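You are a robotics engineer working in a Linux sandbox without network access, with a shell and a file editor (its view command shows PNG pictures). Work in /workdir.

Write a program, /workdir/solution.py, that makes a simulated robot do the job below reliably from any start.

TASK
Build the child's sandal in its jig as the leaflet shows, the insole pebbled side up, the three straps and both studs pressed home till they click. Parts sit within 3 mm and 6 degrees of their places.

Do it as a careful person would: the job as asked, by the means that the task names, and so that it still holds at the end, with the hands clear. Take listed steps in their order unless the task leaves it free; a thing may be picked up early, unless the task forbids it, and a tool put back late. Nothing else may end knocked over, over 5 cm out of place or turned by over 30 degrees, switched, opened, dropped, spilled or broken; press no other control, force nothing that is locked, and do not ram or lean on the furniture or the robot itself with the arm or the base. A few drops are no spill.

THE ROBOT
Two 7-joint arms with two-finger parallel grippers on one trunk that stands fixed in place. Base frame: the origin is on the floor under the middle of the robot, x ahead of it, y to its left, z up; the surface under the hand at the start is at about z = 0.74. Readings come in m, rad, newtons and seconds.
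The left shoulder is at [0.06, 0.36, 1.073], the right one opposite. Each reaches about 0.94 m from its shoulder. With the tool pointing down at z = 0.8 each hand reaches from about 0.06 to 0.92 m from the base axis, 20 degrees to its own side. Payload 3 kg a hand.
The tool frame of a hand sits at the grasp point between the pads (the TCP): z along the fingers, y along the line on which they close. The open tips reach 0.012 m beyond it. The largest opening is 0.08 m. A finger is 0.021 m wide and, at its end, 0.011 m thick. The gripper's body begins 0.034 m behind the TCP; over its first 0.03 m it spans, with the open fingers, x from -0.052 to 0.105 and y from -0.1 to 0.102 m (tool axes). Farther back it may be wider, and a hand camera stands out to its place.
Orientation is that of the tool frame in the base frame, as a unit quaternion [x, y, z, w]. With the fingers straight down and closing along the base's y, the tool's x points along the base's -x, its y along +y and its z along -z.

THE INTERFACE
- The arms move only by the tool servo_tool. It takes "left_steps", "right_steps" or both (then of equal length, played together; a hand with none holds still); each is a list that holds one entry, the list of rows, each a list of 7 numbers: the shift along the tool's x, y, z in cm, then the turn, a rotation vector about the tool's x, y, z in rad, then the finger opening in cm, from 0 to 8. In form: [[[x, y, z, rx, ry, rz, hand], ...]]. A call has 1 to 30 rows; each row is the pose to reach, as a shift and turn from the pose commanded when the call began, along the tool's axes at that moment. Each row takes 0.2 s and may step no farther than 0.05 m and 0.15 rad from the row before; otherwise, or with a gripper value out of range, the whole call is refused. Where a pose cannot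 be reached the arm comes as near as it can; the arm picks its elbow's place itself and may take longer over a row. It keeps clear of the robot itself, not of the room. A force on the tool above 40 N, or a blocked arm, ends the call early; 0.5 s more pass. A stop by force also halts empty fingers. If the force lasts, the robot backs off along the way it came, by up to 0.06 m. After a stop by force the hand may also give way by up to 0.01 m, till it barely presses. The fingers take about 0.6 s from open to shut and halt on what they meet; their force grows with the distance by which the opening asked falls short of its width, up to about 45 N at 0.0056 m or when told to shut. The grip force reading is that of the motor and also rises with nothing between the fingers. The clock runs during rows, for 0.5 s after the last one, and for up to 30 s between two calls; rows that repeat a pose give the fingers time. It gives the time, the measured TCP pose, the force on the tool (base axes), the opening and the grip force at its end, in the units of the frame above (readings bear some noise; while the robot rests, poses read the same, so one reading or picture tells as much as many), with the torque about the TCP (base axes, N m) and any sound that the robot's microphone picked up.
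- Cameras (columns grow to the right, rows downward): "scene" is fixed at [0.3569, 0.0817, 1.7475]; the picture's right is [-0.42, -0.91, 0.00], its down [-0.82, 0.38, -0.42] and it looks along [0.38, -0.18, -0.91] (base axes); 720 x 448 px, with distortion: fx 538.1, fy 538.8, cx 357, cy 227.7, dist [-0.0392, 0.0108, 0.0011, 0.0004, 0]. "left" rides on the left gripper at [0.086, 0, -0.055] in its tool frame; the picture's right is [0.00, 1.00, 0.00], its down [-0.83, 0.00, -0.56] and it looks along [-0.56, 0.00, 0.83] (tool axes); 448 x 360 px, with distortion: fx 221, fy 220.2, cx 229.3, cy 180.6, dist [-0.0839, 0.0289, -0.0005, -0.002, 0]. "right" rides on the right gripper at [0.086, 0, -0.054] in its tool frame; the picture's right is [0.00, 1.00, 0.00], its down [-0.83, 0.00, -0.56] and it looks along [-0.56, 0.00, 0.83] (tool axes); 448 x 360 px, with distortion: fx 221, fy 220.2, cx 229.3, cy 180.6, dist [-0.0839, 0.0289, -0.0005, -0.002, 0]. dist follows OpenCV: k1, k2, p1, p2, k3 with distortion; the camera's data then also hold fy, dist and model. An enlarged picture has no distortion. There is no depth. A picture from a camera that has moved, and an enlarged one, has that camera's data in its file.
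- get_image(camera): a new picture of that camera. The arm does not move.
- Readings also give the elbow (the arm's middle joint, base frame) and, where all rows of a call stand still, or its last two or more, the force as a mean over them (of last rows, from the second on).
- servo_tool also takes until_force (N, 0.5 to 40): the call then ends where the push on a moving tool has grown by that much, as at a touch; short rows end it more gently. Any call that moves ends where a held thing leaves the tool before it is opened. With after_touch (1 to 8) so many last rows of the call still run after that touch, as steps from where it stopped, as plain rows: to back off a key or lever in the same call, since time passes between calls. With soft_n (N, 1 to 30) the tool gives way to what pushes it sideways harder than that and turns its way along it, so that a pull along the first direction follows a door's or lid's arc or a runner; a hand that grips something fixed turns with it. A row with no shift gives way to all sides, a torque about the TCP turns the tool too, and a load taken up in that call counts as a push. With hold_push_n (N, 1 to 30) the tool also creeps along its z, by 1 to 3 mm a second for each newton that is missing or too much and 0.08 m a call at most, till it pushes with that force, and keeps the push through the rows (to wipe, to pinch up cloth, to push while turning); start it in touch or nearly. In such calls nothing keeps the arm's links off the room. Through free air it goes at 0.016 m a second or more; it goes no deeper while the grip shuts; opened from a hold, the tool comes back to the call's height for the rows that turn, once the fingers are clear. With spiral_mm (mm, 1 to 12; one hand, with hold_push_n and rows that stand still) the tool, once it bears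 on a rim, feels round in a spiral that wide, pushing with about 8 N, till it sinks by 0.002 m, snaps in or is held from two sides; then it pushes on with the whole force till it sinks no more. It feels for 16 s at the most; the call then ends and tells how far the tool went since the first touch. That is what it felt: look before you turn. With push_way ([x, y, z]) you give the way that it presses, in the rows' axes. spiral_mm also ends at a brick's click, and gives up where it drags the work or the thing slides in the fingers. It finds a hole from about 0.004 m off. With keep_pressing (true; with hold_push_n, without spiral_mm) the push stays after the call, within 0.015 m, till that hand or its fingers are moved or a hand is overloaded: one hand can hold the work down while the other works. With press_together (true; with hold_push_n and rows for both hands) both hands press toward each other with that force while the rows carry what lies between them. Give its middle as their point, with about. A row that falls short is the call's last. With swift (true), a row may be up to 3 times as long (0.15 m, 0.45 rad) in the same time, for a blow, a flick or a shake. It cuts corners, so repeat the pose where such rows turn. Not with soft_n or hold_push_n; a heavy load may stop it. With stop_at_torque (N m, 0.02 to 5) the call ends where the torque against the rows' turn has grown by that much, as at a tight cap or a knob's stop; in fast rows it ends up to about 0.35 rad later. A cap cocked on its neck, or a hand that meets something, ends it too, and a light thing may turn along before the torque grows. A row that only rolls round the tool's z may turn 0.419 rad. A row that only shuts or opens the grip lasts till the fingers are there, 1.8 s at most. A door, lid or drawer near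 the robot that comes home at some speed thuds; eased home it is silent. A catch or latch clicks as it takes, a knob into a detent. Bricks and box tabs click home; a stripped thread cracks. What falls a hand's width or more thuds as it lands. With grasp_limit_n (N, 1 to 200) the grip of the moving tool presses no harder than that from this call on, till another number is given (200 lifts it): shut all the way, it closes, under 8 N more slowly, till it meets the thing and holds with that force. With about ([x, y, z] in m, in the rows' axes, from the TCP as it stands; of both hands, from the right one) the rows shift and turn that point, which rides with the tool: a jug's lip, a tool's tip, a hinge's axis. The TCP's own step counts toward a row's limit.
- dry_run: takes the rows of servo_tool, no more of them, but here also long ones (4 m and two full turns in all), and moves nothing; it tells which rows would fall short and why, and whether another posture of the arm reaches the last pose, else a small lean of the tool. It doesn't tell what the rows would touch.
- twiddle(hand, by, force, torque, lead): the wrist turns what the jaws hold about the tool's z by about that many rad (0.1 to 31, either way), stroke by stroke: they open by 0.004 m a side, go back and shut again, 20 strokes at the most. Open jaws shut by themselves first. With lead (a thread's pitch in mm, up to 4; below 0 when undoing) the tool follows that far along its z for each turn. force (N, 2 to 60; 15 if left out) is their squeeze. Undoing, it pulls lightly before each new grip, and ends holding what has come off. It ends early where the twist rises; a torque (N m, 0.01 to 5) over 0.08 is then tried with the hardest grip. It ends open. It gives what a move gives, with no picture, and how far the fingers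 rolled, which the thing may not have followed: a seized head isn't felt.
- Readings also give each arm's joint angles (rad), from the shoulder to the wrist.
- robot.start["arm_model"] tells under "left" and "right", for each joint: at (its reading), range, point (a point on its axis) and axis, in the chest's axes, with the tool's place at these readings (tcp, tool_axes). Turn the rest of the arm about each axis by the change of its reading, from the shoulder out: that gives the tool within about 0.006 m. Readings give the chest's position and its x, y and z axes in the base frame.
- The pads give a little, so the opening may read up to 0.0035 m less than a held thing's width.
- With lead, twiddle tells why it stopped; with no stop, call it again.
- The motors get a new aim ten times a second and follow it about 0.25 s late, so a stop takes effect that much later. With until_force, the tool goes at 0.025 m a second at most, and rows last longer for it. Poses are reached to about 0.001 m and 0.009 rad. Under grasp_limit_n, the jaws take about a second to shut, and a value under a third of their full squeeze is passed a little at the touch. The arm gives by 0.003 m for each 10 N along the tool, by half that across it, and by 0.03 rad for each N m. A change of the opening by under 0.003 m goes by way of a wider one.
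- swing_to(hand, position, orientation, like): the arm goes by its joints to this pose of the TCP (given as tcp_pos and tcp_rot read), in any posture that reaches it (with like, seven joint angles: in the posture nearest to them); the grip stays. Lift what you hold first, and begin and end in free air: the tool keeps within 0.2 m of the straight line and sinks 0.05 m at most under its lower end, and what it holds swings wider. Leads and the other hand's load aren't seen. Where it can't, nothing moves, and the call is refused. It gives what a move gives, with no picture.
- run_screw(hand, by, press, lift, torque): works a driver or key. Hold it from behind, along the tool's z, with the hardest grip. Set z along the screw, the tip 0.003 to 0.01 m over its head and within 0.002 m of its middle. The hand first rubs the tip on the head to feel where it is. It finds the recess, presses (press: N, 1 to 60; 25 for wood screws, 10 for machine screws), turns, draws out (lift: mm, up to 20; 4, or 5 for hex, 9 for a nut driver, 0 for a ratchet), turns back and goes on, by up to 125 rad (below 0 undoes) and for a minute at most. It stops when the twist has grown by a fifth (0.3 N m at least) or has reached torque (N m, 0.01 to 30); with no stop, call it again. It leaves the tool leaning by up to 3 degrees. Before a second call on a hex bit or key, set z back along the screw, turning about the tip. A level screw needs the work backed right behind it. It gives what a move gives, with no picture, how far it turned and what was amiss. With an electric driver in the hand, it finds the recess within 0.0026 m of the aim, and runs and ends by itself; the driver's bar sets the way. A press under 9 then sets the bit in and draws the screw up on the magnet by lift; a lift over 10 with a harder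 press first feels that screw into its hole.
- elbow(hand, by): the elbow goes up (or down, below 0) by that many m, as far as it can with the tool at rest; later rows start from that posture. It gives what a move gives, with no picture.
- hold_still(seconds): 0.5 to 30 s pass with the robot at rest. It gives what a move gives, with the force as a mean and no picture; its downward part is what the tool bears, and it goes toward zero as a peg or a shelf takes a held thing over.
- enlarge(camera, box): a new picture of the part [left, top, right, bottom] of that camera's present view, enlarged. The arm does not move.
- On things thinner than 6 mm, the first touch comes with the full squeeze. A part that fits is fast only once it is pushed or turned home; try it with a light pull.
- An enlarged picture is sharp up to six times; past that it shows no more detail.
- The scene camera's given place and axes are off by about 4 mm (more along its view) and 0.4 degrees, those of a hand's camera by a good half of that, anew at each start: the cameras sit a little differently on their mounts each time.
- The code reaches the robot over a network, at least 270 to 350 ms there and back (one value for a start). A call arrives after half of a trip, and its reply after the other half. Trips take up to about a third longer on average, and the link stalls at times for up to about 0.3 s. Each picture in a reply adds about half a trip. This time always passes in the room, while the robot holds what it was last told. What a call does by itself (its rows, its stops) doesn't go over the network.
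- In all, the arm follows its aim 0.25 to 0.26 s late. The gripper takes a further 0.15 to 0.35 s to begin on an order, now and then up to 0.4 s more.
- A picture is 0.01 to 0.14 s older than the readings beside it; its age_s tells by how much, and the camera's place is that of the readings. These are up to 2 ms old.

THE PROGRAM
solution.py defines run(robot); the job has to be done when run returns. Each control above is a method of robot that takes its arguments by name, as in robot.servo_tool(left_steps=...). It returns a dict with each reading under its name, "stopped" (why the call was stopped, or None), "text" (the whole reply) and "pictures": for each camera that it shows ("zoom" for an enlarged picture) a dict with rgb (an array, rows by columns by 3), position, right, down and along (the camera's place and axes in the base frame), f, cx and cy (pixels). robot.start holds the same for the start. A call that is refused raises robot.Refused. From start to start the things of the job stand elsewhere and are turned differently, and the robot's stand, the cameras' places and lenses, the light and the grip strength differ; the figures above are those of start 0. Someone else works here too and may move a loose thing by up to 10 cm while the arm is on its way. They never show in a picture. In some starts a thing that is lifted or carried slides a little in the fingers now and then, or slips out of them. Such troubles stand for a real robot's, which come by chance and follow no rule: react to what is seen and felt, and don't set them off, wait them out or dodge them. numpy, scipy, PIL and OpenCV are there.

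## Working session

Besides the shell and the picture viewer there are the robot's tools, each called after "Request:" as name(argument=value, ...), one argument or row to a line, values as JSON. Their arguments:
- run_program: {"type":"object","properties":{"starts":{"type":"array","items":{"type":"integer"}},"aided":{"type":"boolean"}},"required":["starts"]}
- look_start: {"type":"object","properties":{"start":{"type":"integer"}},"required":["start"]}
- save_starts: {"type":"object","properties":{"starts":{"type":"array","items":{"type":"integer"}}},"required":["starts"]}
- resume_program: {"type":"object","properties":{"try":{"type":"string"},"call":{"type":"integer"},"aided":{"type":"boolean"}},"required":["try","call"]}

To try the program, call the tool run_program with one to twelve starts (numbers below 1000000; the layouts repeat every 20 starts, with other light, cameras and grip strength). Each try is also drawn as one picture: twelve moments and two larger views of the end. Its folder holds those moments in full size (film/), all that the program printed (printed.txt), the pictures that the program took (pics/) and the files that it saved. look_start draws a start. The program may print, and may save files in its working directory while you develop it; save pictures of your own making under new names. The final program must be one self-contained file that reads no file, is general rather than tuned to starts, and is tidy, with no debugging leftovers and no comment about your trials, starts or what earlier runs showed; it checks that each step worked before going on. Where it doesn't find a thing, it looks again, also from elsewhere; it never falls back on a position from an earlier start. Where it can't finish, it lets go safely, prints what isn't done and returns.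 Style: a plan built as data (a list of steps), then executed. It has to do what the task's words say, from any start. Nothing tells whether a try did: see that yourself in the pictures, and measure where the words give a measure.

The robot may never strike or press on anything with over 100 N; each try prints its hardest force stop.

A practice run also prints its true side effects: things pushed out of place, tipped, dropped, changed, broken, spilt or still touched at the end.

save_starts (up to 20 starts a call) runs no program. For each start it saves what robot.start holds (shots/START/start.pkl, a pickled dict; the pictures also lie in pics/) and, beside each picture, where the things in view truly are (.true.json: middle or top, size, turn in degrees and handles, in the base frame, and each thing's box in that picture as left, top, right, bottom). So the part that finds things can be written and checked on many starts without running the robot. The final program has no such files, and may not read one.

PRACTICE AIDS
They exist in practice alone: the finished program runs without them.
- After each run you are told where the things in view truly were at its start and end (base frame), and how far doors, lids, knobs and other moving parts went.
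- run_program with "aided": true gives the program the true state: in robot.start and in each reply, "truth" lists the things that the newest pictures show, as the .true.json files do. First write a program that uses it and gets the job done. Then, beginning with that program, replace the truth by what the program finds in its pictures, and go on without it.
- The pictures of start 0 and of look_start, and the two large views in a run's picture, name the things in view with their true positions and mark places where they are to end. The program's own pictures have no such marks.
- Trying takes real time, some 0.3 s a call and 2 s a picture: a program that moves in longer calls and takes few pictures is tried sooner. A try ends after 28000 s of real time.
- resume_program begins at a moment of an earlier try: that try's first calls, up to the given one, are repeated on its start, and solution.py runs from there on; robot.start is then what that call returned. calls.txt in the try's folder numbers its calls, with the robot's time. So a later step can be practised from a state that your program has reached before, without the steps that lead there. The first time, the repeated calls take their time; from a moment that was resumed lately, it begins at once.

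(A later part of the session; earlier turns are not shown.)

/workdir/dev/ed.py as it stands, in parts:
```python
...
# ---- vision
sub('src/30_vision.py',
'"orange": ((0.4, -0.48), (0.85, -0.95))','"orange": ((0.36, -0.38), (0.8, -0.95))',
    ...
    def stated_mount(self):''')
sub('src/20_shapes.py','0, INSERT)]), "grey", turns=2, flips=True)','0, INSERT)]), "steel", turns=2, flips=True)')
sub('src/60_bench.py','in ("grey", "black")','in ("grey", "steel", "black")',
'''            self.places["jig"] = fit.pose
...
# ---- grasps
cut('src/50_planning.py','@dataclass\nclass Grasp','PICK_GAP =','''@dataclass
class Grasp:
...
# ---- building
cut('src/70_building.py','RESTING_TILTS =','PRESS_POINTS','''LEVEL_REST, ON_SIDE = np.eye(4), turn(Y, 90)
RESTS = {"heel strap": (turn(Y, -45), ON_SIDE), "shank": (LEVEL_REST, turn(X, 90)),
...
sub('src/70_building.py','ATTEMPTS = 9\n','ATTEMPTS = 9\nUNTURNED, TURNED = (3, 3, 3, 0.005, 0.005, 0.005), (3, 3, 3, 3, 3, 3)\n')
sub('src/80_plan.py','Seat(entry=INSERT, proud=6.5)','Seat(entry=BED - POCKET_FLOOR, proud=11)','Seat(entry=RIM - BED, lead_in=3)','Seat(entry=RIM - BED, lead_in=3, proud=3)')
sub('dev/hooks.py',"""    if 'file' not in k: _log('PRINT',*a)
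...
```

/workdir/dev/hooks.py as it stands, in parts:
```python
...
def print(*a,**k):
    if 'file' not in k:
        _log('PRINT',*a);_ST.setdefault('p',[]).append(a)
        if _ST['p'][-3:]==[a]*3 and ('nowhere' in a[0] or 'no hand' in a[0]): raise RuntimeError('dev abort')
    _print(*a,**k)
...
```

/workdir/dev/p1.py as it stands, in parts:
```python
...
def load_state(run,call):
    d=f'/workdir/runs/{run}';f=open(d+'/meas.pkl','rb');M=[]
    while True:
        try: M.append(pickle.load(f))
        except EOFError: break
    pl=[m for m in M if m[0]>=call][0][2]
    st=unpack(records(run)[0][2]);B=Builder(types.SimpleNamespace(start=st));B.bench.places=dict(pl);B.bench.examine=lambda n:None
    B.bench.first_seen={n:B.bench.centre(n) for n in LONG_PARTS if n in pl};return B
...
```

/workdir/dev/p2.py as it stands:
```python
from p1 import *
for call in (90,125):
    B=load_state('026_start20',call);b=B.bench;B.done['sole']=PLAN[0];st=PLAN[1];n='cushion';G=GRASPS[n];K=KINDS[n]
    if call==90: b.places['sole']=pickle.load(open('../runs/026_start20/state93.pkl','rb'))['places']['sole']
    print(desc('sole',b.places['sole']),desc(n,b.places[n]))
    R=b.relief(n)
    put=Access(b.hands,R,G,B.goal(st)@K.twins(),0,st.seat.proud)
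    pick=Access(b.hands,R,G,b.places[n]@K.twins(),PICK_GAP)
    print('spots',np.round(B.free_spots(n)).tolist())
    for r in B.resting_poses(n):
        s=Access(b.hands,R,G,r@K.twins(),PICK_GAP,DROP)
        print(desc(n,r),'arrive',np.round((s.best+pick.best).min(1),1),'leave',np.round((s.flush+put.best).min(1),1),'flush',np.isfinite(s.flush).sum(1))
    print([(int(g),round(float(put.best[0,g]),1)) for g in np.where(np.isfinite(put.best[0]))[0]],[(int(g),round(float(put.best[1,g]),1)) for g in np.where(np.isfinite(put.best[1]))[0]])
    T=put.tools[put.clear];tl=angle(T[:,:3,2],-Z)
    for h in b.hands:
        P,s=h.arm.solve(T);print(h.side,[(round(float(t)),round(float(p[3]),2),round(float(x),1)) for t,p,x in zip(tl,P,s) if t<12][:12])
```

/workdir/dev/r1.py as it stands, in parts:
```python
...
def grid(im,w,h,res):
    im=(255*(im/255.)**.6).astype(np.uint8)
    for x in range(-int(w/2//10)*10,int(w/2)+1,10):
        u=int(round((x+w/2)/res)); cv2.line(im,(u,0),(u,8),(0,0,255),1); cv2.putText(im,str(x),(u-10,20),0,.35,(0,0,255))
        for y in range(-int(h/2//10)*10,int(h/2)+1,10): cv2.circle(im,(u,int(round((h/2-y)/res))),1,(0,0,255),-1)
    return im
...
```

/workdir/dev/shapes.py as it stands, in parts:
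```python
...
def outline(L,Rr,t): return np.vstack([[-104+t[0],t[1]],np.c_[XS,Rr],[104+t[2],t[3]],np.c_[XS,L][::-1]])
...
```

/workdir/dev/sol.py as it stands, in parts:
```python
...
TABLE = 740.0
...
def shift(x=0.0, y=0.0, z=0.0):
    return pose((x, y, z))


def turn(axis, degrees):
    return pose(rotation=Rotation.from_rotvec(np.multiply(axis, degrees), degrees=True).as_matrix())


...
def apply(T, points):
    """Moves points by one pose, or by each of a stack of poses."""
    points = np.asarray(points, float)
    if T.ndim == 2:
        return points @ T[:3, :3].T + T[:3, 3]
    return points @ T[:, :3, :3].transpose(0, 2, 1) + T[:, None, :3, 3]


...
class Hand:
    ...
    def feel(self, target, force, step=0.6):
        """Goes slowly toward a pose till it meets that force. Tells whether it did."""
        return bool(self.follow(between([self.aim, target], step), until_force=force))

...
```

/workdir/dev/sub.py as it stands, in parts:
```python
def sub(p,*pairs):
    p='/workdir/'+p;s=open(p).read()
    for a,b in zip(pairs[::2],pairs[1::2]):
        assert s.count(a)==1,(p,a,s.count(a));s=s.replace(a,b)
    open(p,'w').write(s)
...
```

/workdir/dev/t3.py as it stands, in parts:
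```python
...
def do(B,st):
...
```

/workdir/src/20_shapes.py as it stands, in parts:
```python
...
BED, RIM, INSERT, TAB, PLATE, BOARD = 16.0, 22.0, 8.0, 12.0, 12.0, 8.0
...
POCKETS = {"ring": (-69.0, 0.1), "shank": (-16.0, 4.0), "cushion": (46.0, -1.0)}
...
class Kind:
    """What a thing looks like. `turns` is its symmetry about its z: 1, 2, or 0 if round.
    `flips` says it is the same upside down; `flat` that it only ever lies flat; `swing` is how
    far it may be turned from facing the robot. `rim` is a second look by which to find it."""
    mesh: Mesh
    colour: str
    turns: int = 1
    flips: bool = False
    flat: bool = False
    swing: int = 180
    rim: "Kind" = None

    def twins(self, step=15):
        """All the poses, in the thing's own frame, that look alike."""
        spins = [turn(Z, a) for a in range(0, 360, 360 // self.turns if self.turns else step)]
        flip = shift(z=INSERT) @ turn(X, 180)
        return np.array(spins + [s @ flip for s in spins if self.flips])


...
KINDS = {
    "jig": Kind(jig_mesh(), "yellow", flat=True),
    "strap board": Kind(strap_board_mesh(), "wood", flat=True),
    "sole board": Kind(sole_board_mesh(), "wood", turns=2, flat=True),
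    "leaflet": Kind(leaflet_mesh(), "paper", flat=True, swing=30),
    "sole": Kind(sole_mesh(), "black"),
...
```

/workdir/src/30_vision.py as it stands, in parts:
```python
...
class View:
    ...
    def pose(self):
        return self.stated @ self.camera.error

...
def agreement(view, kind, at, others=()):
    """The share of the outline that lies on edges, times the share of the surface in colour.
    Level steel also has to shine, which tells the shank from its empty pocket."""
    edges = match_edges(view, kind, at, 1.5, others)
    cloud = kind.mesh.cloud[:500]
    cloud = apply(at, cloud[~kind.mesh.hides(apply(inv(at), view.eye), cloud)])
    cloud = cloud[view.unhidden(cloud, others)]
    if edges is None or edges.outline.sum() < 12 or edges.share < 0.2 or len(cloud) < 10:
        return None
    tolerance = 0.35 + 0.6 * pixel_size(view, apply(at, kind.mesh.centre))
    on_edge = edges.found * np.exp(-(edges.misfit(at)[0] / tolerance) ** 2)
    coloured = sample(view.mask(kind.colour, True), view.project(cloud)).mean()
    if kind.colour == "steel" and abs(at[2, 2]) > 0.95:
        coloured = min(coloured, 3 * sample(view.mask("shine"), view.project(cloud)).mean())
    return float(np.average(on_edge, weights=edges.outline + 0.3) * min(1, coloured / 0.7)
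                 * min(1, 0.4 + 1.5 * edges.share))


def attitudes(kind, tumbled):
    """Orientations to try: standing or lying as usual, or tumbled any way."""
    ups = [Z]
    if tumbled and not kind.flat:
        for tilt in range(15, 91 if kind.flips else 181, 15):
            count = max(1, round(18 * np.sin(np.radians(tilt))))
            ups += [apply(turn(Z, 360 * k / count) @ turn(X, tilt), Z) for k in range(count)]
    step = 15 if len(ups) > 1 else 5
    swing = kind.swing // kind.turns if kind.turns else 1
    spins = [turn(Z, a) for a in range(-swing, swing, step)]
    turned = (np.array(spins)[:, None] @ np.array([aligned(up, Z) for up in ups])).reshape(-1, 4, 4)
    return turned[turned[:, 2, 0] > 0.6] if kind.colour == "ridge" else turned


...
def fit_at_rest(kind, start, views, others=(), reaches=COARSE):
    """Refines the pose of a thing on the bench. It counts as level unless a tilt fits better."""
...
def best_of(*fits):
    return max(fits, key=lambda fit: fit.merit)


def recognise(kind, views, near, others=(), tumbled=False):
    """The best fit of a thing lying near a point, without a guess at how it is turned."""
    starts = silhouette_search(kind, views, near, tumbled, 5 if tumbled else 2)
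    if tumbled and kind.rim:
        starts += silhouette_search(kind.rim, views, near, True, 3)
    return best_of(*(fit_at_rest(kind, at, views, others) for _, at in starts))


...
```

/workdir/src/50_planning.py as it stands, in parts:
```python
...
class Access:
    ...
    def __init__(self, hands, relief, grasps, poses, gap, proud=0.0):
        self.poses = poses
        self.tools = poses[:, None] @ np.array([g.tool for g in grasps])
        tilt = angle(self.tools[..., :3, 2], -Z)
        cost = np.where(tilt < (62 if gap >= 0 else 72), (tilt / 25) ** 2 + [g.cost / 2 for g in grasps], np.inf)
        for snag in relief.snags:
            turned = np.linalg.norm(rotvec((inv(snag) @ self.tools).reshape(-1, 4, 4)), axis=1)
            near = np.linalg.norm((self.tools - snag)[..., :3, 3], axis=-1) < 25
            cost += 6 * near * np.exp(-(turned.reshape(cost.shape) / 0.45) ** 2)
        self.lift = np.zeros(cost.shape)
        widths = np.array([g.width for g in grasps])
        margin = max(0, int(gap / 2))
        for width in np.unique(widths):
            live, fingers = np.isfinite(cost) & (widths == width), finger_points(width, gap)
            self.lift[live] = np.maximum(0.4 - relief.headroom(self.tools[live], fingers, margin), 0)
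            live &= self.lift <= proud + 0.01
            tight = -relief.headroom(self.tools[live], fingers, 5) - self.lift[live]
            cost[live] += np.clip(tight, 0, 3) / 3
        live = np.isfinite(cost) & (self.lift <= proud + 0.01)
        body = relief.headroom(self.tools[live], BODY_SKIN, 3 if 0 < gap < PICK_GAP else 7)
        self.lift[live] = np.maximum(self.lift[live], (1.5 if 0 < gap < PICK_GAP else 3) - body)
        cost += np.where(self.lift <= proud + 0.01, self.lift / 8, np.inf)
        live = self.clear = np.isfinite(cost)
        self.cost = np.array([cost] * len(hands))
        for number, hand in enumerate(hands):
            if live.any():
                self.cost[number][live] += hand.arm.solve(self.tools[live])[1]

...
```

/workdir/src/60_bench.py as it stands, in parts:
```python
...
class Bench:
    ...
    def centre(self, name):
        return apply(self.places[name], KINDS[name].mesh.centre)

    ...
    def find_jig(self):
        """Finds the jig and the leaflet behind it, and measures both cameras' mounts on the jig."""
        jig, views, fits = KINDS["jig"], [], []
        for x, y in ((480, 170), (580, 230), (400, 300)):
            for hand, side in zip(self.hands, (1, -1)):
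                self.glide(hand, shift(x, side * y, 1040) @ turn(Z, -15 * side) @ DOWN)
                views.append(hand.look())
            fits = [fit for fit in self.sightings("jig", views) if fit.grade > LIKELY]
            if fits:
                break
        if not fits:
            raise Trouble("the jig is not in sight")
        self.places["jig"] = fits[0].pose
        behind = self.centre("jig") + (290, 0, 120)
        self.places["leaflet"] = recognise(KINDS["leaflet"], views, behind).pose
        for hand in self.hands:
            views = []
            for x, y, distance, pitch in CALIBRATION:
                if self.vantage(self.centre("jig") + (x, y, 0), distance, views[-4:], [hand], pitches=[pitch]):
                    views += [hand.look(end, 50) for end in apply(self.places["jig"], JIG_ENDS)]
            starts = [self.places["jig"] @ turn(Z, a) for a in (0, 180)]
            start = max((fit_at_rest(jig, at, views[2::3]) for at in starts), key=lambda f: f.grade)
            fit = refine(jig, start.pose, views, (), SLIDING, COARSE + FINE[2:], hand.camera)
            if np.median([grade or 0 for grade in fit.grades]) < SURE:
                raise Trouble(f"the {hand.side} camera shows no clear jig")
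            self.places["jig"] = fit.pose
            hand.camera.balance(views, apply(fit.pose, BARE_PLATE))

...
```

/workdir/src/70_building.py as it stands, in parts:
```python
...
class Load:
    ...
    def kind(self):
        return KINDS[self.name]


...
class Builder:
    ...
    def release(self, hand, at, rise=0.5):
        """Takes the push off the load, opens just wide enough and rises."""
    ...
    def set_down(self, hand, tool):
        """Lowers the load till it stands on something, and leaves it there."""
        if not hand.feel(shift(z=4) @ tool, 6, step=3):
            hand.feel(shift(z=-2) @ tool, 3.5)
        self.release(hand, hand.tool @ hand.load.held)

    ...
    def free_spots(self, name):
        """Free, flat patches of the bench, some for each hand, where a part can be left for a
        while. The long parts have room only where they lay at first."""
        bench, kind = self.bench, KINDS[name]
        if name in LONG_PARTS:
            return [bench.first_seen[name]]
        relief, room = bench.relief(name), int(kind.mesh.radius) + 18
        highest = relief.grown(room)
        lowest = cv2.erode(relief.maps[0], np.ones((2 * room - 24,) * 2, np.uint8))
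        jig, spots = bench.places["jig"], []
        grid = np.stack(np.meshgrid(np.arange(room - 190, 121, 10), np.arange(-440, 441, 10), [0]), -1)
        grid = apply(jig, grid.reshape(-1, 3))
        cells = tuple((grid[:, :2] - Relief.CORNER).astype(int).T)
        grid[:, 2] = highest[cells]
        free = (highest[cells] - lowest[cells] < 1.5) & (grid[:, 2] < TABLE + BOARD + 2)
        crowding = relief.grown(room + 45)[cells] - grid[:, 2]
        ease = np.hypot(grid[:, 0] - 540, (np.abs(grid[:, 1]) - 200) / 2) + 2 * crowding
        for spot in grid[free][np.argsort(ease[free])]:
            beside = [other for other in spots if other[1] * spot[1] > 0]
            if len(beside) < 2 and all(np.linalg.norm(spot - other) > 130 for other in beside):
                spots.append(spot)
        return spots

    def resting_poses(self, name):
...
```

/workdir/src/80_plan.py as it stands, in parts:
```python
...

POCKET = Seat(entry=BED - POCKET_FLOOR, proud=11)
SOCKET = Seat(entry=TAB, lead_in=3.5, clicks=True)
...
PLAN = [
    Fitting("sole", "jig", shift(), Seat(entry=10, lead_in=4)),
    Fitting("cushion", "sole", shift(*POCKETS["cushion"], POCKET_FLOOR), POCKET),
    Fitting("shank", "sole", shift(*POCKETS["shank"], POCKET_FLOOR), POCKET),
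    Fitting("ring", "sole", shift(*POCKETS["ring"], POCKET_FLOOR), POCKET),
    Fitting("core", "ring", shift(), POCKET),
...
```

```bash
cd /workdir/dev && export OMP_NUM_THREADS=1 OPENBLAS_NUM_THREADS=1 && cat > /tmp/e.py <<'EOF'
from sub import *
sub('src/20_shapes.py','''    `flips` says it is the same upside down; `flat` that it only ever lies flat; `swing` is how
    far it may be turned from facing the robot. `rim` is a second look by which to find it."""''',
'''    `flips` says it is the same upside down; `flat` that it only ever lies flat. `rim` is a second
    look by which to find it."""''','    swing: int = 180\n','',', flat=True, swing=30)',', flat=True)')
sub('src/30_vision.py','swing = kind.swing // kind.turns if kind.turns else 1','swing = 180 // kind.turns if kind.turns else 1',
'''    Level steel also has to shine, which tells the shank from its empty pocket."""''','''    In its pocket the shank also has to shine, as the empty pocket has the same outline."""''',
'''    if kind.colour == "steel" and abs(at[2, 2]) > 0.95:
''','''    pockets = [apply(base, (*POCKETS["shank"], BED)) for mesh, base in others if mesh is KINDS["sole"].mesh]
    if kind.colour == "steel" and any(np.linalg.norm(apply(at, kind.mesh.centre) - p) < 9 for p in pockets):
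''')
sub('src/60_bench.py','''        behind = self.centre("jig") + (290, 0, 120)
        self.places["leaflet"] = recognise(KINDS["leaflet"], views, behind).pose
''','''        starts = [shift(*self.centre("jig")[:2] + (x, y), TABLE) @ turn(Z, yaw)
                  for x in (170, 205, 240) for y in (-54, -18, 18, 54) for yaw in (-11, 0, 11)]
        self.places["leaflet"] = best_of(*(fit_at_rest(KINDS["leaflet"], at, views) for at in starts)).pose
''')
sub('src/50_planning.py','''        cost += np.where(self.lift <= proud + 0.01, self.lift / 8, np.inf)
''','''        cost += np.where(self.lift <= proud + 0.01, self.lift / 8 + np.maximum(self.lift - 11, 0), np.inf)
''')
sub('src/80_plan.py','proud=11','proud=15')
sub('src/70_building.py','''            hand.feel(shift(z=-2) @ tool, 3.5)
        self.release(hand, hand.tool @ hand.load.held)''','''            hand.feel(shift(z=-1) @ tool, 3.5)
        self.release(hand, hand.tool @ hand.load.held, 1.0)''',
'''        ease = np.hypot(grid[:, 0] - 540, (np.abs(grid[:, 1]) - 200) / 2) + 2 * crowding
        for spot in grid[free][np.argsort(ease[free])]:
            beside = [other for other in spots if other[1] * spot[1] > 0]
            if len(beside) < 2 and all(np.linalg.norm(spot - other) > 130 for other in beside):
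                spots.append(spot)
        return spots
''','''        for y, spread, count in ((0, 0.5, 1), (200, 2, 2), (-200, 2, 2)):
            effort = np.hypot(grid[:, 0] - 540, (grid[:, 1] - y) / spread) + 2 * crowding
            for _ in range(count):
                choice = np.where(free & (grid[:, 1] * y >= 0), effort, np.inf)
                if np.isfinite(choice.min()):
                    spots.append(grid[choice.argmin()])
                    free &= np.linalg.norm(grid - spots[-1], axis=1) > 110
        return spots
''','''Free, flat patches of the bench, some for each hand, where a part can be left for a
        while. The long parts have room only where they lay at first."""''','''Free, flat patches of the bench, some for each hand and one for both, where a part can be
        left for a while. The long parts have room only where they lay at first."""''')
EOF
PYTHONPATH=. python3 /tmp/e.py && python3 p2.py | cut -c1-250 | grep -v yaw\ [0-9]*5.0 && cat > p3.py <<'EOF'
from p1 import *
import t3
for call in (90,125):
    B=load_state('026_start20',call);b=B.bench;B.done['sole']=PLAN[0]
    if call==90: b.places['cushion']=pose((817.4,-289.9,756));b.places['sole']=pickle.load(open('../runs/026_start20/state93.pkl','rb'))['places']['sole']
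    print([t3.do(B,st) for st in PLAN[1:] if isinstance(st,Fitting)])
EOF
python3 p3.py
```

```text
[764.9  14.3 763. ] yaw -0.1 tilt 0.0 [ 816.5 -290.7  763.4] yaw -1.6 tilt 18.9
spots [[767.0, 165.0, 748.0], [617.0, 425.0, 740.0], [727.0, 435.0, 740.0], [777.0, -405.0, 740.0]]
[767.2 165.2 752. ] yaw 0.0 tilt 0.0 arrive [inf inf] leave [8.3 inf] flush [16  0]
[767.2 165.2 752. ] yaw 90.0 tilt 0.0 arrive [inf inf] leave [8.3 inf] flush [16  0]
[617.  425.1 744. ] yaw 0.0 tilt 0.0 arrive [inf inf] leave [9.7 inf] flush [8 0]
[617.  425.1 744. ] yaw 90.0 tilt 0.0 arrive [inf inf] leave [8.3 inf] flush [8 0]
[727.  435.2 744. ] yaw 0.0 tilt 0.0 arrive [inf inf] leave [9.7 inf] flush [8 0]
[727.  435.2 744. ] yaw 90.0 tilt 0.0 arrive [inf inf] leave [8.3 inf] flush [8 0]
[ 777.5 -404.8  744. ] yaw 0.0 tilt 0.0 arrive [inf 5.5] leave [inf inf] flush [0 7]
[ 777.5 -404.8  744. ] yaw 90.0 tilt 0.0 arrive [inf 1.5] leave [inf 9.1] flush [0 7]
[(25, 7.1), (27, 9.6), (32, 9.0), (37, 9.0), (56, 9.3), (61, 9.0), (65, 7.2), (66, 9.6), (70, 8.4), (71, 10.4), (75, 10.5), (76, 11.6), (120, 9.2), (122, 8.1), (124, 10.4), (125, 6.3), (127, 7.3), (129, 9.6), (132, 7.0), (134, 9.2), (139, 9.7), (151,
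left [(10, 0.68, inf), (11, 0.68, inf), (11, 0.68, inf), (0, 0.68, inf), (5, 0.68, inf), (5, 0.68, inf), (10, 0.73, inf), (11, 0.68, inf), (11, 0.68, inf), (10, 0.68, inf), (11, 0.68, inf), (11, 0.68, inf)]
right [(10, 0.68, inf), (11, 0.68, inf), (11, 0.68, inf), (0, 0.68, inf), (5, 0.68, inf), (5, 0.68, inf), (10, 0.68, inf), (11, 0.68, inf), (11, 0.68, inf), (10, 0.68, inf), (11, 0.68, inf), (11, 0.68, inf)]
[764.9  14.3 763. ] yaw -0.1 tilt 0.0 [ 776.9 -404.7  743. ] yaw 89.8 tilt 0.2
spots [[767.0, 165.0, 748.0], [617.0, 425.0, 740.0], [727.0, 435.0, 740.0], [777.0, -405.0, 740.0]]
[767.2 165.2 752. ] yaw 0.0 tilt 0.0 arrive [inf inf] leave [8.3 inf] flush [16  0]
[767.2 165.2 752. ] yaw 90.0 tilt 0.0 arrive [inf inf] leave [8.3 inf] flush [16  0]
[617.  425.1 744. ] yaw 0.0 tilt 0.0 arrive [inf inf] leave [9.7 inf] flush [8 0]
[617.  425.1 744. ] yaw 90.0 tilt 0.0 arrive [inf inf] leave [8.3 inf] flush [8 0]
[727.  435.2 744. ] yaw 0.0 tilt 0.0 arrive [inf inf] leave [9.7 inf] flush [8 0]
[727.  435.2 744. ] yaw 90.0 tilt 0.0 arrive [inf inf] leave [8.3 inf] flush [8 0]
[ 777.5 -404.8  744. ] yaw 0.0 tilt 0.0 arrive [inf  3.] leave [inf inf] flush [0 7]
[ 777.5 -404.8  744. ] yaw 90.0 tilt 0.0 arrive [inf  3.] leave [inf 9.1] flush [0 7]
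[(25, 7.1), (27, 9.6), (32, 9.0), (37, 9.0), (56, 9.3), (61, 9.0), (65, 7.2), (66, 9.6), (70, 8.4), (71, 10.4), (75, 10.5), (76, 11.6), (120, 9.2), (122, 8.1), (124, 10.4), (125, 6.3), (127, 7.3), (129, 9.6), (132, 7.0), (134, 9.2), (139, 9.7), (151,
left [(10, 0.68, inf), (11, 0.68, inf), (11, 0.68, inf), (0, 0.68, inf), (5, 0.68, inf), (5, 0.68, inf), (10, 0.73, inf), (11, 0.68, inf), (11, 0.68, inf), (10, 0.68, inf), (11, 0.68, inf), (11, 0.68, inf)]
right [(10, 0.68, inf), (11, 0.68, inf), (11, 0.68, inf), (0, 0.68, inf), (5, 0.68, inf), (5, 0.68, inf), (10, 0.68, inf), (11, 0.68, inf), (11, 0.68, inf), (10, 0.68, inf), (11, 0.68, inf), (11, 0.68, inf)]
['cushi rw46 20/20 z2', 'shank rw56 2/10 z-0', 'ring rw31 20/20 z-1', 'core rw17 0/0 z3', 'insol lw50 1/0 z-2', 'toe s lw21 21/21 z14', 'inste rw24 12/12 z26', 'heel  rw66 36/10 z14', 'pink  rw19 45/45 z3 STAGE t0 g2.0 s5 5s,lw19 15/15 z1', 'yello rw22 5/5 z0']
['cushi rw46 20/20 z2', 'shank rw56 2/10 z-0', 'ring rw31 20/20 z-1', 'core rw17 0/0 z3', 'insol lw50 1/0 z-2', 'toe s lw21 21/21 z14', 'inste rw24 12/12 z26', 'heel  rw66 36/10 z14', 'pink  rw19 45/45 z3 STAGE t0 g2.0 s5 5s,lw19 15/15 z1', 'yello rw22 5/5 z0']
```

```bash
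cd /workdir; ls; wc -l src/*.py; cat mk.sh; cat src/80_plan.py
```

```text
dev
dev.txt
mk.sh
mont.py
pics
runs
sheet.py
shots
solution.py
src
start0
tab.py
    82 src/10_geometry.py
   271 src/20_shapes.py
   396 src/30_vision.py
   161 src/40_arms.py
   380 src/50_planning.py
   246 src/60_bench.py
   464 src/70_building.py
    43 src/80_plan.py
  2043 total
#!/bin/bash
cd /workdir; cat src/*.py > solution.py; if [ "$1" != final ]; then cat dev/hooks.py >> solution.py; fi; if [ -n "$2" ]; then cat $2 >> solution.py; fi; python3 -c "import solution"


# ---------------------------------------------------------------- the job

POCKET = Seat(entry=BED - POCKET_FLOOR, proud=15)
SOCKET = Seat(entry=TAB, lead_in=3.5, clicks=True)
POST = Seat(entry=7, lead_in=2, clicks=True)

PLAN = [
    Fitting("sole", "jig", shift(), Seat(entry=10, lead_in=4)),
    Fitting("cushion", "sole", shift(*POCKETS["cushion"], POCKET_FLOOR), POCKET),
    Fitting("shank", "sole", shift(*POCKETS["shank"], POCKET_FLOOR), POCKET),
    Fitting("ring", "sole", shift(*POCKETS["ring"], POCKET_FLOOR), POCKET),
    Fitting("core", "ring", shift(), POCKET),
    Check(("cushion", "shank", "ring", "core")),
    Fitting("insole", "sole", shift(z=BED), Seat(entry=RIM - BED, proud=3)),
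    Fitting("toe strap", "sole", shift(*SOCKETS["toe strap"], RIM), SOCKET),
    Fitting("instep strap", "sole", shift(*SOCKETS["instep strap"], RIM), SOCKET),
    Fitting("heel strap", "sole", shift(*SOCKETS["heel strap"], RIM), SOCKET),
    Fitting("pink stud", "toe strap", shift(z=POST_FOOT["toe strap"]), POST),
    Fitting("yellow stud", "instep strap", shift(z=POST_FOOT["instep strap"]), POST),
    Check(("sole", "insole", "toe strap", "instep strap", "heel strap", "pink stud", "yellow stud")),
]


def run(robot):
    builder = Builder(robot)
    bench = builder.bench
    try:
        bench.find_jig()
        bench.survey()
        for step in PLAN:
            if isinstance(step, Fitting):
                builder.fit(step)
            else:
                builder.check(step)
        print("The sandal is built.")
    except Trouble as trouble:
        missing = [step.part for step in PLAN
                   if isinstance(step, Fitting) and step.part not in builder.done]
        print(f"Stopped, because {trouble}. Not done: {', '.join(missing)}.")
    for hand in bench.active:
        bench.glide(hand, hand.park)
```

```bash
cd /workdir; cat src/70_building.py
```

```text
# ---------------------------------------------------------------- building

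@dataclass
class Seat:
    """How a part goes in. It meets the mouth `entry` above its place and is guided over the next
    `lead_in`. It may be let go `proud` above its place, or is pushed till it `clicks`."""
    entry: float
    lead_in: float = 0.0
    proud: float = 1.0
    clicks: bool = False


@dataclass
class Fitting:
    """A step that sets a part on a base; `place` is its pose there."""
    part: str
    base: str
    place: np.ndarray
    seat: Seat


@dataclass
class Check:
    """A step that makes sure that some parts are still in their places."""
    parts: tuple


@dataclass
class Load:
    """A part in the fingers: its pose in the tool frame, the grasp, and where it was taken from."""
    name: str
    held: np.ndarray
    grasp: Grasp
    source: np.ndarray

    @property
    def kind(self):
        return KINDS[self.name]


SQUEEZE, BLOCKED, SEATING, CLICKING = 40, 4.5, 9.0, 30.0
GIVE_ALONG, GIVE_ACROSS = 0.3, 0.15
ATTEMPTS = 12
UNTURNED, TURNED = (3, 3, 3, 0.005, 0.005, 0.005), (3, 3, 3, 3, 3, 3)
OTHER_RESTS = {"heel strap": turn(Y, -45), "shank": turn(X, 90),
               **dict.fromkeys(("ring", "core", "pink stud", "yellow stud"), turn(Y, 90))}
PRESS_POINTS = {
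    "sole": [(-70, 0, BED), (70, -3, BED)],
    "cushion": [(0, 0, INSERT)], "shank": [(-14, 0, INSERT), (14, 0, INSERT)],
    "ring": [(0, 0, INSERT)], "core": [(0, 0, INSERT)],
    "insole": [(-60, 0, 7.2), (0, 3, 7.2), (60, -2, 7.2)],
    "toe strap": [(0, 0, POST_FOOT["toe strap"] + 7)],
    "instep strap": [(0, 0, POST_FOOT["instep strap"] + 7)],
    "heel strap": [(0, 31, 36.4), (0, -31, 36.4)],
    "pink stud": [(0, 0, 13)], "yellow stud": [(0, 0, 13)],
}


class Builder:
    """Carries out steps, checking each."""

    def __init__(self, robot):
        self.bench = Bench(robot)
        self.done, self.clicks = {}, dict.fromkeys(PARTS, 0)

    def goal(self, step):
        return self.bench.places[step.base] @ step.place

    # ------------------------------------------------------------ taking and letting go

    def pick(self, name, carry):
        bench, hand, kind = self.bench, carry.hand, KINDS[name]
        at, width = bench.places[name], carry.grasp.width
        target = at @ carry.grasp.tool
        across = (target @ turn(X, -carry.grasp.skew))[:3, 1]
        upward = unit(Z - across[2] * across)
        bench.travel(hand, target)
        hand.set_fingers(width + 2 * carry.gap)
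        view = hand.look(bench.centre(name), kind.mesh.radius + 14)
        fit = refine(kind, at, [view], bench.shapes(name), SLIDING)
        distance, turned = mismatch(kind, fit.pose, at)
        if fit.grades[0] is not None and (fit.grade < LIKELY or distance > 1.8 or turned > 4):
            raise Trouble(f"the {name} has moved")
        bench.snags += [target, target @ turn(Z, 180)]
        near = way_out(kind, at, target, width + 2 * carry.gap, upward) @ target
        above = pose(upward * (hand.aim - near)[2, 3] / upward[2]) @ near
        if np.linalg.norm((above - hand.aim)[:3, 3]) > 2:
            hand.move(above)
        if hand.feel(near, 8, step=5) or hand.feel(target, 5, step=1.5):
            if np.linalg.norm((hand.tool - target)[:3, 3]) > 2.5:
                raise Trouble(f"the fingers met something by the {name}")
            hand.move(shift(z=0.4) @ hand.aim)
        hand.set_fingers(0, grasp_limit_n=SQUEEZE)
        if not carry.grasp.holds(hand.opening):
            hand.set_fingers(width + 2 * carry.gap)
            raise Trouble(f"the fingers did not close on the {name}")
        del bench.snags[-2:]
        hand.load = Load(name, inv(hand.tool) @ bench.places.pop(name), carry.grasp, at)
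        hand.move(shift(z=15) @ hand.aim, step=4)

    def check_load(self, hand):
        """Measures how the part sits in the fingers. One camera tells little about depth, so of
        the poses along its line of sight this takes the one nearest to a slide straight down."""
        load, kind = hand.load, hand.load.kind
        if not load.grasp.holds(hand.opening):
            raise Trouble(f"the {load.name} slipped out of the fingers")
        view = hand.look(apply(hand.tool @ load.held, kind.mesh.centre), kind.mesh.radius + 14)
        at = view.tool @ load.held
        fit = best_of(*(refine(kind, shift(z=-slide) @ at, [view], (), UNTURNED, FINE)
                        for slide in (0, 3.5, 7)))
        turned = refine(kind, fit.pose, [view], (), TURNED, COARSE[1:] if fit.grade < SURE else FINE)
        self.note("hold", fit.grade, turned.grade, mismatch(kind, turned.pose, at)[1])
        fit = turned if turned.grade > fit.grade + 0.05 else fit
        if fit.grade < LIKELY:
            raise Trouble(f"the {load.name} is not as it should be in the fingers")
        grip = apply(load.grasp.tool, 8 * Z)
        moved, ray = apply(fit.pose, grip) - apply(at, grip), unit(apply(at, grip) - view.eye)
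        weights = ray * (2, 2, 0.15)
        depth = -(weights @ moved) / (weights @ ray + (kind.mesh.radius / 70) ** 2)
        load.held = inv(view.tool) @ pose(depth * ray) @ fit.pose
        load.held[1, 3] -= apply(load.held, grip)[1]

    def view_load(self, hand):
        """Measures the load with both cameras, while the hands are near each other."""
        load, kind, at = hand.load, hand.load.kind, hand.tool @ hand.load.held
        views = [each.look(apply(at, kind.mesh.centre), kind.mesh.radius + 14) for each in self.bench.hands]
        fit = refine(kind, at, views, [(view.fingers, view.tool) for view in views], (5, 5, 5, 8, 8, 8))
        self.note("both", fit.grades, mismatch(kind, fit.pose, at))
        if fit.grade < LIKELY:
            raise Trouble(f"the {load.name} is not as it should be in the fingers")
        load.held = inv(hand.tool) @ fit.pose
        return fit.pose

    def hand_over(self, carry):
        """Passes the load to the other hand. Gives that hand's carry."""
        bench, giver, taker, grasp = self.bench, carry.hand, carry.onward.hand, carry.onward.grasp
        load = giver.load
        bench.travel(giver, carry.goal @ inv(load.held))
        bench.active = [giver, taker]
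        bench.glide(taker, giver.tool @ load.held @ grasp.tool @ STANDOFF)
        taker.set_fingers(grasp.width + 3 * PICK_GAP)
        at = self.view_load(giver)
        taker.move(at @ grasp.tool @ shift(z=-30))
        taken = not taker.feel(at @ grasp.tool, 4, step=2)
        if taken:
            taker.set_fingers(0, grasp_limit_n=SQUEEZE)
            taken = grasp.holds(taker.opening)
        if taken:
            rests = np.array(self.resting_poses(load.name) + [load.source])
            rest = rests[Access([taker], bench.relief(), [grasp], rests, PICK_GAP, DROP).cost.argmin()]
            giver.load, taker.load = None, Load(load.name, inv(taker.tool) @ at, grasp, rest)
        free = giver if taken else taker
        free.set_fingers(free.opening + 3 * PICK_GAP)
        free.move(free.aim @ shift(z=-30), step=5)
        free.move(free.aim @ shift(z=30) @ STANDOFF)
        if not taken:
            raise Trouble(f"the {taker.side} hand did not get hold of the {load.name}")
        self.view_load(taker)
        return carry.onward

    def aim_load(self, hand, goal, proud):
        """The tool's pose that puts the load at its goal, and how far above that it must let go."""
        load = hand.load
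        access = Access([hand], self.bench.relief(), [Grasp(inv(load.held), load.grasp.width)],
                        goal @ load.kind.twins(), -1.5, proud + 3)
        cost = access.cost.ravel()
        if access.clear[0, 0] and np.linalg.norm(rotvec(access.tools[0, 0] @ inv(hand.aim))) < 0.2:
            cost[0] = -10 if access.lift[0, 0] < proud + 1.5 else 10
        if not np.isfinite(cost.min()):
            raise Trouble(f"the {load.name} has slid too far in the fingers")
        return access.tools[cost.argmin(), 0], access.lift[cost.argmin(), 0]

    def bring(self, hand, goal, seat):
        """Carries the load to just above the mouth of its place. Gives what aim_load gives."""
        self.bench.travel(hand, goal @ inv(hand.load.held))
        self.check_load(hand)
        tool, lift = self.aim_load(hand, goal, seat.proud)
        if np.linalg.norm(rotvec(tool @ inv(hand.aim))) > 0.06:
            self.bench.travel(hand, tool)
        if hand.feel(shift(z=max(seat.entry, lift) + 7) @ tool, 8, step=5):
            self.bench.snags.append(tool)
            raise Trouble(f"the {hand.load.name} met something on its way down")
        self.check_load(hand)
        return self.aim_load(hand, tool @ hand.load.held, seat.proud)

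    def release(self, hand, at, rise=0.5):
        """Takes the push off the load, opens just wide enough and rises."""
        give = hand.force * (GIVE_ACROSS, GIVE_ACROSS, GIVE_ALONG) * (hand.force[2] > 2)
        hand.move(pose(give + rise * Z) @ hand.aim, step=2)
        load, hand.load = hand.load, None
        self.bench.places[load.name] = at
        hand.set_fingers(hand.opening + 5.2)
        clear = way_out(load.kind, hand.aim @ load.held, hand.aim, load.grasp.width + 2) @ hand.aim
        hand.move(clear, shift(z=8) @ clear, step=4)

    def set_down(self, hand, tool):
        """Lowers the load till it stands on something, and leaves it there."""
        if not hand.feel(shift(z=4) @ tool, 6, step=3):
            hand.feel(shift(z=-1) @ tool, 3.5)
        self.release(hand, hand.tool @ hand.load.held, 1.0)

    def put_aside(self, carry):
        hand, tool = carry.hand, carry.goal @ carry.grasp.tool
        if carry.grasp.slack:
            self.bench.travel(hand, tool)
        else:
            tool, lift = self.bring(hand, carry.goal, Seat(0, proud=DROP))
            tool = shift(z=lift) @ tool
        self.set_down(hand, tool)

    def make_safe(self):
        """Puts back what a hand still holds, or notes where a part was lost."""
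        bench = self.bench
        for hand in bench.hands:
            for _ in range(3):
                load = hand.load
                if load and hand.opening < max(load.grasp.width - 8, 0.8):
                    height = hand.tool[2, 3] - (load.source @ load.grasp.tool)[2, 3]
                    bench.places[load.name], hand.load = shift(z=-height) @ hand.tool @ load.held, None
                elif load:
                    try:
                        bench.travel(hand, load.source @ load.grasp.tool)
                        self.set_down(hand, load.source @ load.grasp.tool)
                    except Trouble as trouble:
                        print(f"While putting the {load.name} back, {trouble}.")

    def recover(self, step):
        """After a trouble: empties the hands and measures the other loose parts again."""
        self.make_safe()
        for name in PARTS:
            if name not in (step.part, *self.done):
                try:
                    self.bench.examine(name)
                except Trouble as trouble:
                    print(f"For now, {trouble}.")

    def follow_jig(self):
        """Tells whether the jig has shifted, and if so moves all that is built along with it."""
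        places, name = self.bench.places, "sole" if "sole" in self.done else "jig"
        before = places[name]
        self.bench.measure(name)
        at, places[name] = places[name], before
        twist = np.r_[(at - before)[:2, 3], 0, rotvec(at @ inv(before)) * Z]
        if np.linalg.norm(twist * (1, 1, 0, 0, 0, 70)) < 1.3:
            return False
        for part in ("jig", *self.done):
            places[part] = nudge(places[part], twist, before[:3, 3])
        return True

    # ------------------------------------------------------------ setting parts in

    def way_in(self, hand, seat):
        """The direction in which a blocked part has to move: with the push of a lead-in, or else
        away from the side on which it bears."""
        force, torque, load = hand.force, hand.torque, hand.load
        if seat.lead_in:
            return unit(force * (1, 1, 0))
        at = hand.tool @ load.held
        lever = apply(at, load.kind.mesh.centre) - hand.tool[:3, 3]
        bearing = np.cross(Z, torque - np.cross(lever, force))
        sides = bearing @ at[:3, :3] / np.ptp(load.kind.mesh.points, axis=0)
        return -unit(at[:3, :2] @ sides[:2] * (1, 1, 0))

    def find_mouth(self, hand, tool, seat, lift):
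        """Feels for the way in, till the part is past the lead-in. Tells whether it got there."""
        aside, height = np.zeros(3), max(seat.entry, lift) + 1.5
        inside = max(seat.entry - seat.lead_in - 1.6, lift + 1.4)
        for _ in range(28):
            hand.move(pose(aside + height * Z) @ tool, step=1.5)
            reached = (hand.tool - tool)[2, 3]
            self.note("mouth", height, reached, aside[:2], (hand.tool - tool)[:2, 3], hand.force, hand.torque)
            if reached < inside:
                return True
            if hand.force[2] > BLOCKED * (2 if seat.lead_in else 1):
                aside, height = 0.8 * aside + 0.65 * self.way_in(hand, seat), reached + 0.7
            else:
                aside, height = aside + 0.6 * GIVE_ACROSS * hand.force * (1, 1, 0), max(height - 2.2, lift)
        return False

    def push(self, hand, name, seat, depth):
        """Presses down by that depth and a little more, giving way to the sides. Stops at a firm
        push; for a part that has yet to click, at a hard one."""
        bottom = hand.tool[2, 3] - depth - (2 if seat.clicks else 0.6)
        for _ in range(14):
            limit = CLICKING if seat.clicks and not self.clicks[name] else SEATING
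            if hand.tool[2, 3] < bottom or hand.force[2] > limit:
                break
            down = min(2.5, hand.tool[2, 3] - bottom + 0.5, 0.5 + GIVE_ALONG * (limit - hand.force[2]))
            heard = hand.clicks
            hand.move(pose(0.6 * GIVE_ACROSS * hand.force * (1, 1, 0) - down * Z) @ hand.aim, step=0.8)
            self.clicks[name] += hand.clicks - heard
            self.note("push", hand.tool[2, 3] - bottom, hand.force, hand.torque, self.clicks[name])

    def insert(self, step, carry):
        hand, seat = carry.hand, step.seat
        tool, lift = self.bring(hand, carry.goal, seat)
        heard = hand.clicks
        inside = self.find_mouth(hand, tool, seat, lift)
        self.clicks[step.part] = hand.clicks - heard
        if seat.clicks and not inside:
            raise Trouble(f"the {step.part} found no way in")
        if inside and lift > 1 and not seat.clicks:
            hand.feel(shift(z=lift - 0.8) @ tool, 3)
        elif inside:
            self.push(hand, step.part, seat, (hand.tool - tool)[2, 3] - lift)
        self.release(hand, tool @ hand.load.held, 1.0 if lift > 1 else 0.5)

    def press(self, step):
        """Coaxes a part that is nearly in place: shut fingers draw it over and press it down."""
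        bench, name, kind = self.bench, step.part, KINDS[step.part]
        at, goal = bench.places[name], self.goal(step)
        if kind.flips and at[2, 2] < 0:
            at = at @ kind.twins()[-1]
        points = np.array(PRESS_POINTS[name])
        point = points[np.argmax(apply(at, points)[:, 2] - apply(goal, points)[:, 2])]
        taps = pinches((0, 0, 0), [turn(Z, azimuth) for azimuth in range(0, 360, 45)], 0, {0: 0})
        access = Access(bench.hands, bench.relief(name), taps, pose(apply(at, point))[None], 0, 1.5)
        if not np.isfinite(access.best.min()):
            raise Trouble(f"no finger can get at the {name}")
        number, tap = np.unravel_index(access.best.argmin(), access.best.shape)
        hand, tool = bench.hands[number], access.tools[0, tap]
        bench.travel(hand, tool)
        hand.set_fingers(0)
        if hand.feel(shift(z=10) @ tool, 6, step=5):
            raise Trouble(f"the fingers met something above the {name}")
        hand.feel(shift(z=-3) @ tool, 3.5)
        astray = apply(goal, kind.mesh.centre) - apply(at, kind.mesh.centre)
        if not step.seat.clicks:
            hand.move(shift(z=-1) @ hand.aim, pose(astray * (1.2, 1.2, 0) - 1.5 * Z) @ hand.aim, step=0.8)
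        self.push(hand, name, step.seat, 3 + abs(astray[2]))
        hand.move(shift(z=25) @ hand.aim, step=4)

    # ------------------------------------------------------------ steps

    def free_spots(self, name):
        """Free, flat patches of the bench, some for each hand and one for both, where a part can be
        left for a while. The long parts have room only where they lay at first."""
        bench, kind = self.bench, KINDS[name]
        if name in LONG_PARTS:
            return [bench.first_seen[name]]
        relief, room = bench.relief(name), int(kind.mesh.radius) + 18
        highest = relief.grown(room)
        lowest = cv2.erode(relief.maps[0], np.ones((2 * room - 24,) * 2, np.uint8))
        jig, spots = bench.places["jig"], []
        grid = np.stack(np.meshgrid(np.arange(room - 190, 121, 10), np.arange(-440, 441, 10), [0]), -1)
        grid = apply(jig, grid.reshape(-1, 3))
        cells = tuple((grid[:, :2] - Relief.CORNER).astype(int).T)
        grid[:, 2] = highest[cells]
        free = (highest[cells] - lowest[cells] < 1.5) & (grid[:, 2] < TABLE + BOARD + 2)
        crowding = relief.grown(room + 45)[cells] - grid[:, 2]
        for y, spread, count in ((0, 0.5, 1), (200, 2, 2), (-200, 2, 2)):
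            effort = np.hypot(grid[:, 0] - 540, (grid[:, 1] - y) / spread) + 2 * crowding
            for _ in range(count):
                choice = np.where(free & (grid[:, 1] * y >= 0), effort, np.inf)
                if np.isfinite(choice.min()):
                    spots.append(grid[choice.argmin()])
                    free &= np.linalg.norm(grid - spots[-1], axis=1) > 110
        return spots

    def resting_poses(self, name):
        kind, relief, spots = KINDS[name], self.bench.relief(name), self.free_spots(name)
        swing = 360 // kind.turns if kind.turns and name not in LONG_PARTS else 45
        others = rest_at(kind, relief, spots, OTHER_RESTS[name]) if name in OTHER_RESTS else []
        return rest_at(kind, relief, spots, np.eye(4), swing) + others

    def plan(self, step):
        """The part to move next and its carry. If no hand can take the step's part to its place,
        that is a loose part that is in the way, or the part itself, out into the open."""
        bench, name = self.bench, step.part
        middle = np.array([max(540, bench.centre("jig")[0] - 70), 0, TABLE])

        def carry_without(*others):
            return plan_carry(bench.hands, bench.relief(name, *others), name, bench.places[name],
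                              self.goal(step), step.seat.proud, lambda: self.resting_poses(name), middle)

        carry = carry_without()
        if carry:
            return name, carry
        ends = np.array([bench.centre(name), self.goal(step)[:3, 3]])
        gaps = {other: np.linalg.norm(bench.centre(other) - ends, axis=1).min()
                for other in PARTS if other in bench.places and other not in (name, *self.done)}
        near = [other for other in sorted(gaps, key=gaps.get)[:3] if gaps[other] < 200]
        for part in [*filter(carry_without, near), name, *near]:
            if part != name:
                bench.examine(part)
            spots = [spot for spot in self.free_spots(part)
                     if part == name or np.linalg.norm(spot - ends, axis=1).min() > 130]
            carry = plan_removal(bench.hands, bench.relief(part), part, bench.places[part], spots)
            if carry:
                return part, carry
        raise Trouble(f"no hand can take the {name} to its place")

    def offset(self, step):
        """Measures a part and its base. Gives how far the part is from its place. As it cannot
        sink into its base, a little of that is put down to the measurement."""
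        bench, kind = self.bench, KINDS[step.part]
        bench.examine(step.part)
        if mismatch(kind, bench.places[step.part], self.goal(step))[0] < 12 and step.base != "jig":
            fit = refine(KINDS[step.base], bench.places[step.base], bench.views[step.part],
                         bench.shapes(step.base), (1, 1, 0.01, 0.005, 0.005, 0.1), FINE[1:])
            if fit.grade > LIKELY:
                bench.places[step.base] = fit.pose
        at, goal = bench.places[step.part], self.goal(step)
        sunk = np.clip((apply(goal, kind.mesh.centre) - apply(at, kind.mesh.centre))[2], 0, 3)
        return mismatch(kind, shift(z=sunk) @ at, goal)

    def settle(self, step):
        """Notes a part as done: level and at its height, but where it was measured to the sides."""
        at, goal, kind = self.bench.places[step.part], self.goal(step), KINDS[step.part]
        twins = goal @ kind.twins()
        twin = twins[np.linalg.norm(rotvec(at @ inv(twins)), axis=1).argmin()]
        aside = (apply(at, kind.mesh.centre) - apply(goal, kind.mesh.centre)) * (1, 1, 0)
        spin = rotvec(at @ inv(twin)) * Z * bool(kind.turns)
        self.bench.places[step.part] = nudge(goal, np.r_[aside, spin], apply(goal, kind.mesh.centre))
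        self.done[step.part] = step

    def fit(self, step, covered=False):
        """Works on a part till it is measured in its place. One that has clicked or is covered by
        others is only pressed, as lifting it would lift the sandal."""
        presses = 0
        for attempt in range(ATTEMPTS):
            try:
                distance, turned = self.offset(step)
                fast = self.clicks[step.part] or not step.seat.clicks or presses > 1
                if distance < min(2 + presses / 5, 2.5) and turned < 4 and fast:
                    self.settle(step)
                    return
                if attempt and self.follow_jig():
                    continue
                stuck = covered or self.clicks[step.part]
                if distance < step.seat.entry + 1.5 and turned < 30 and (presses < 2 or stuck):
                    presses += 1
                    self.press(step)
                    continue
                name, carry = self.plan(step)
                self.pick(name, carry)
                presses = self.clicks[step.part] = 0
                if carry.onward:
                    carry = self.hand_over(carry)
                if carry.final:
                    self.insert(step, carry)
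                else:
                    self.put_aside(carry)
            except Trouble as trouble:
                print(f"{step.part}: {trouble}; looking again.")
                self.recover(step)
        raise Trouble(f"the {step.part} would not go in")

    def check(self, step):
        bench = self.bench
        self.follow_jig()
        views = bench.look_twice(bench.centre("sole") + 10 * Z, 115, distance=230)
        for name in step.parts:
            kind, at, others = KINDS[name], bench.places[name], bench.shapes(name)
            fit = fit_at_rest(kind, at, views, others, FINE)
            self.note("check", name, fit.grades, mismatch(kind, fit.pose, at))
            distance, turned = mismatch(kind, fit.pose, self.goal(self.done[name]))
            if fit.grade < LIKELY or distance > 2.2 or turned > 5:
                self.fit(self.done.pop(name), covered=name in LONG_PARTS)

    def note(self, *what):
        pass
```

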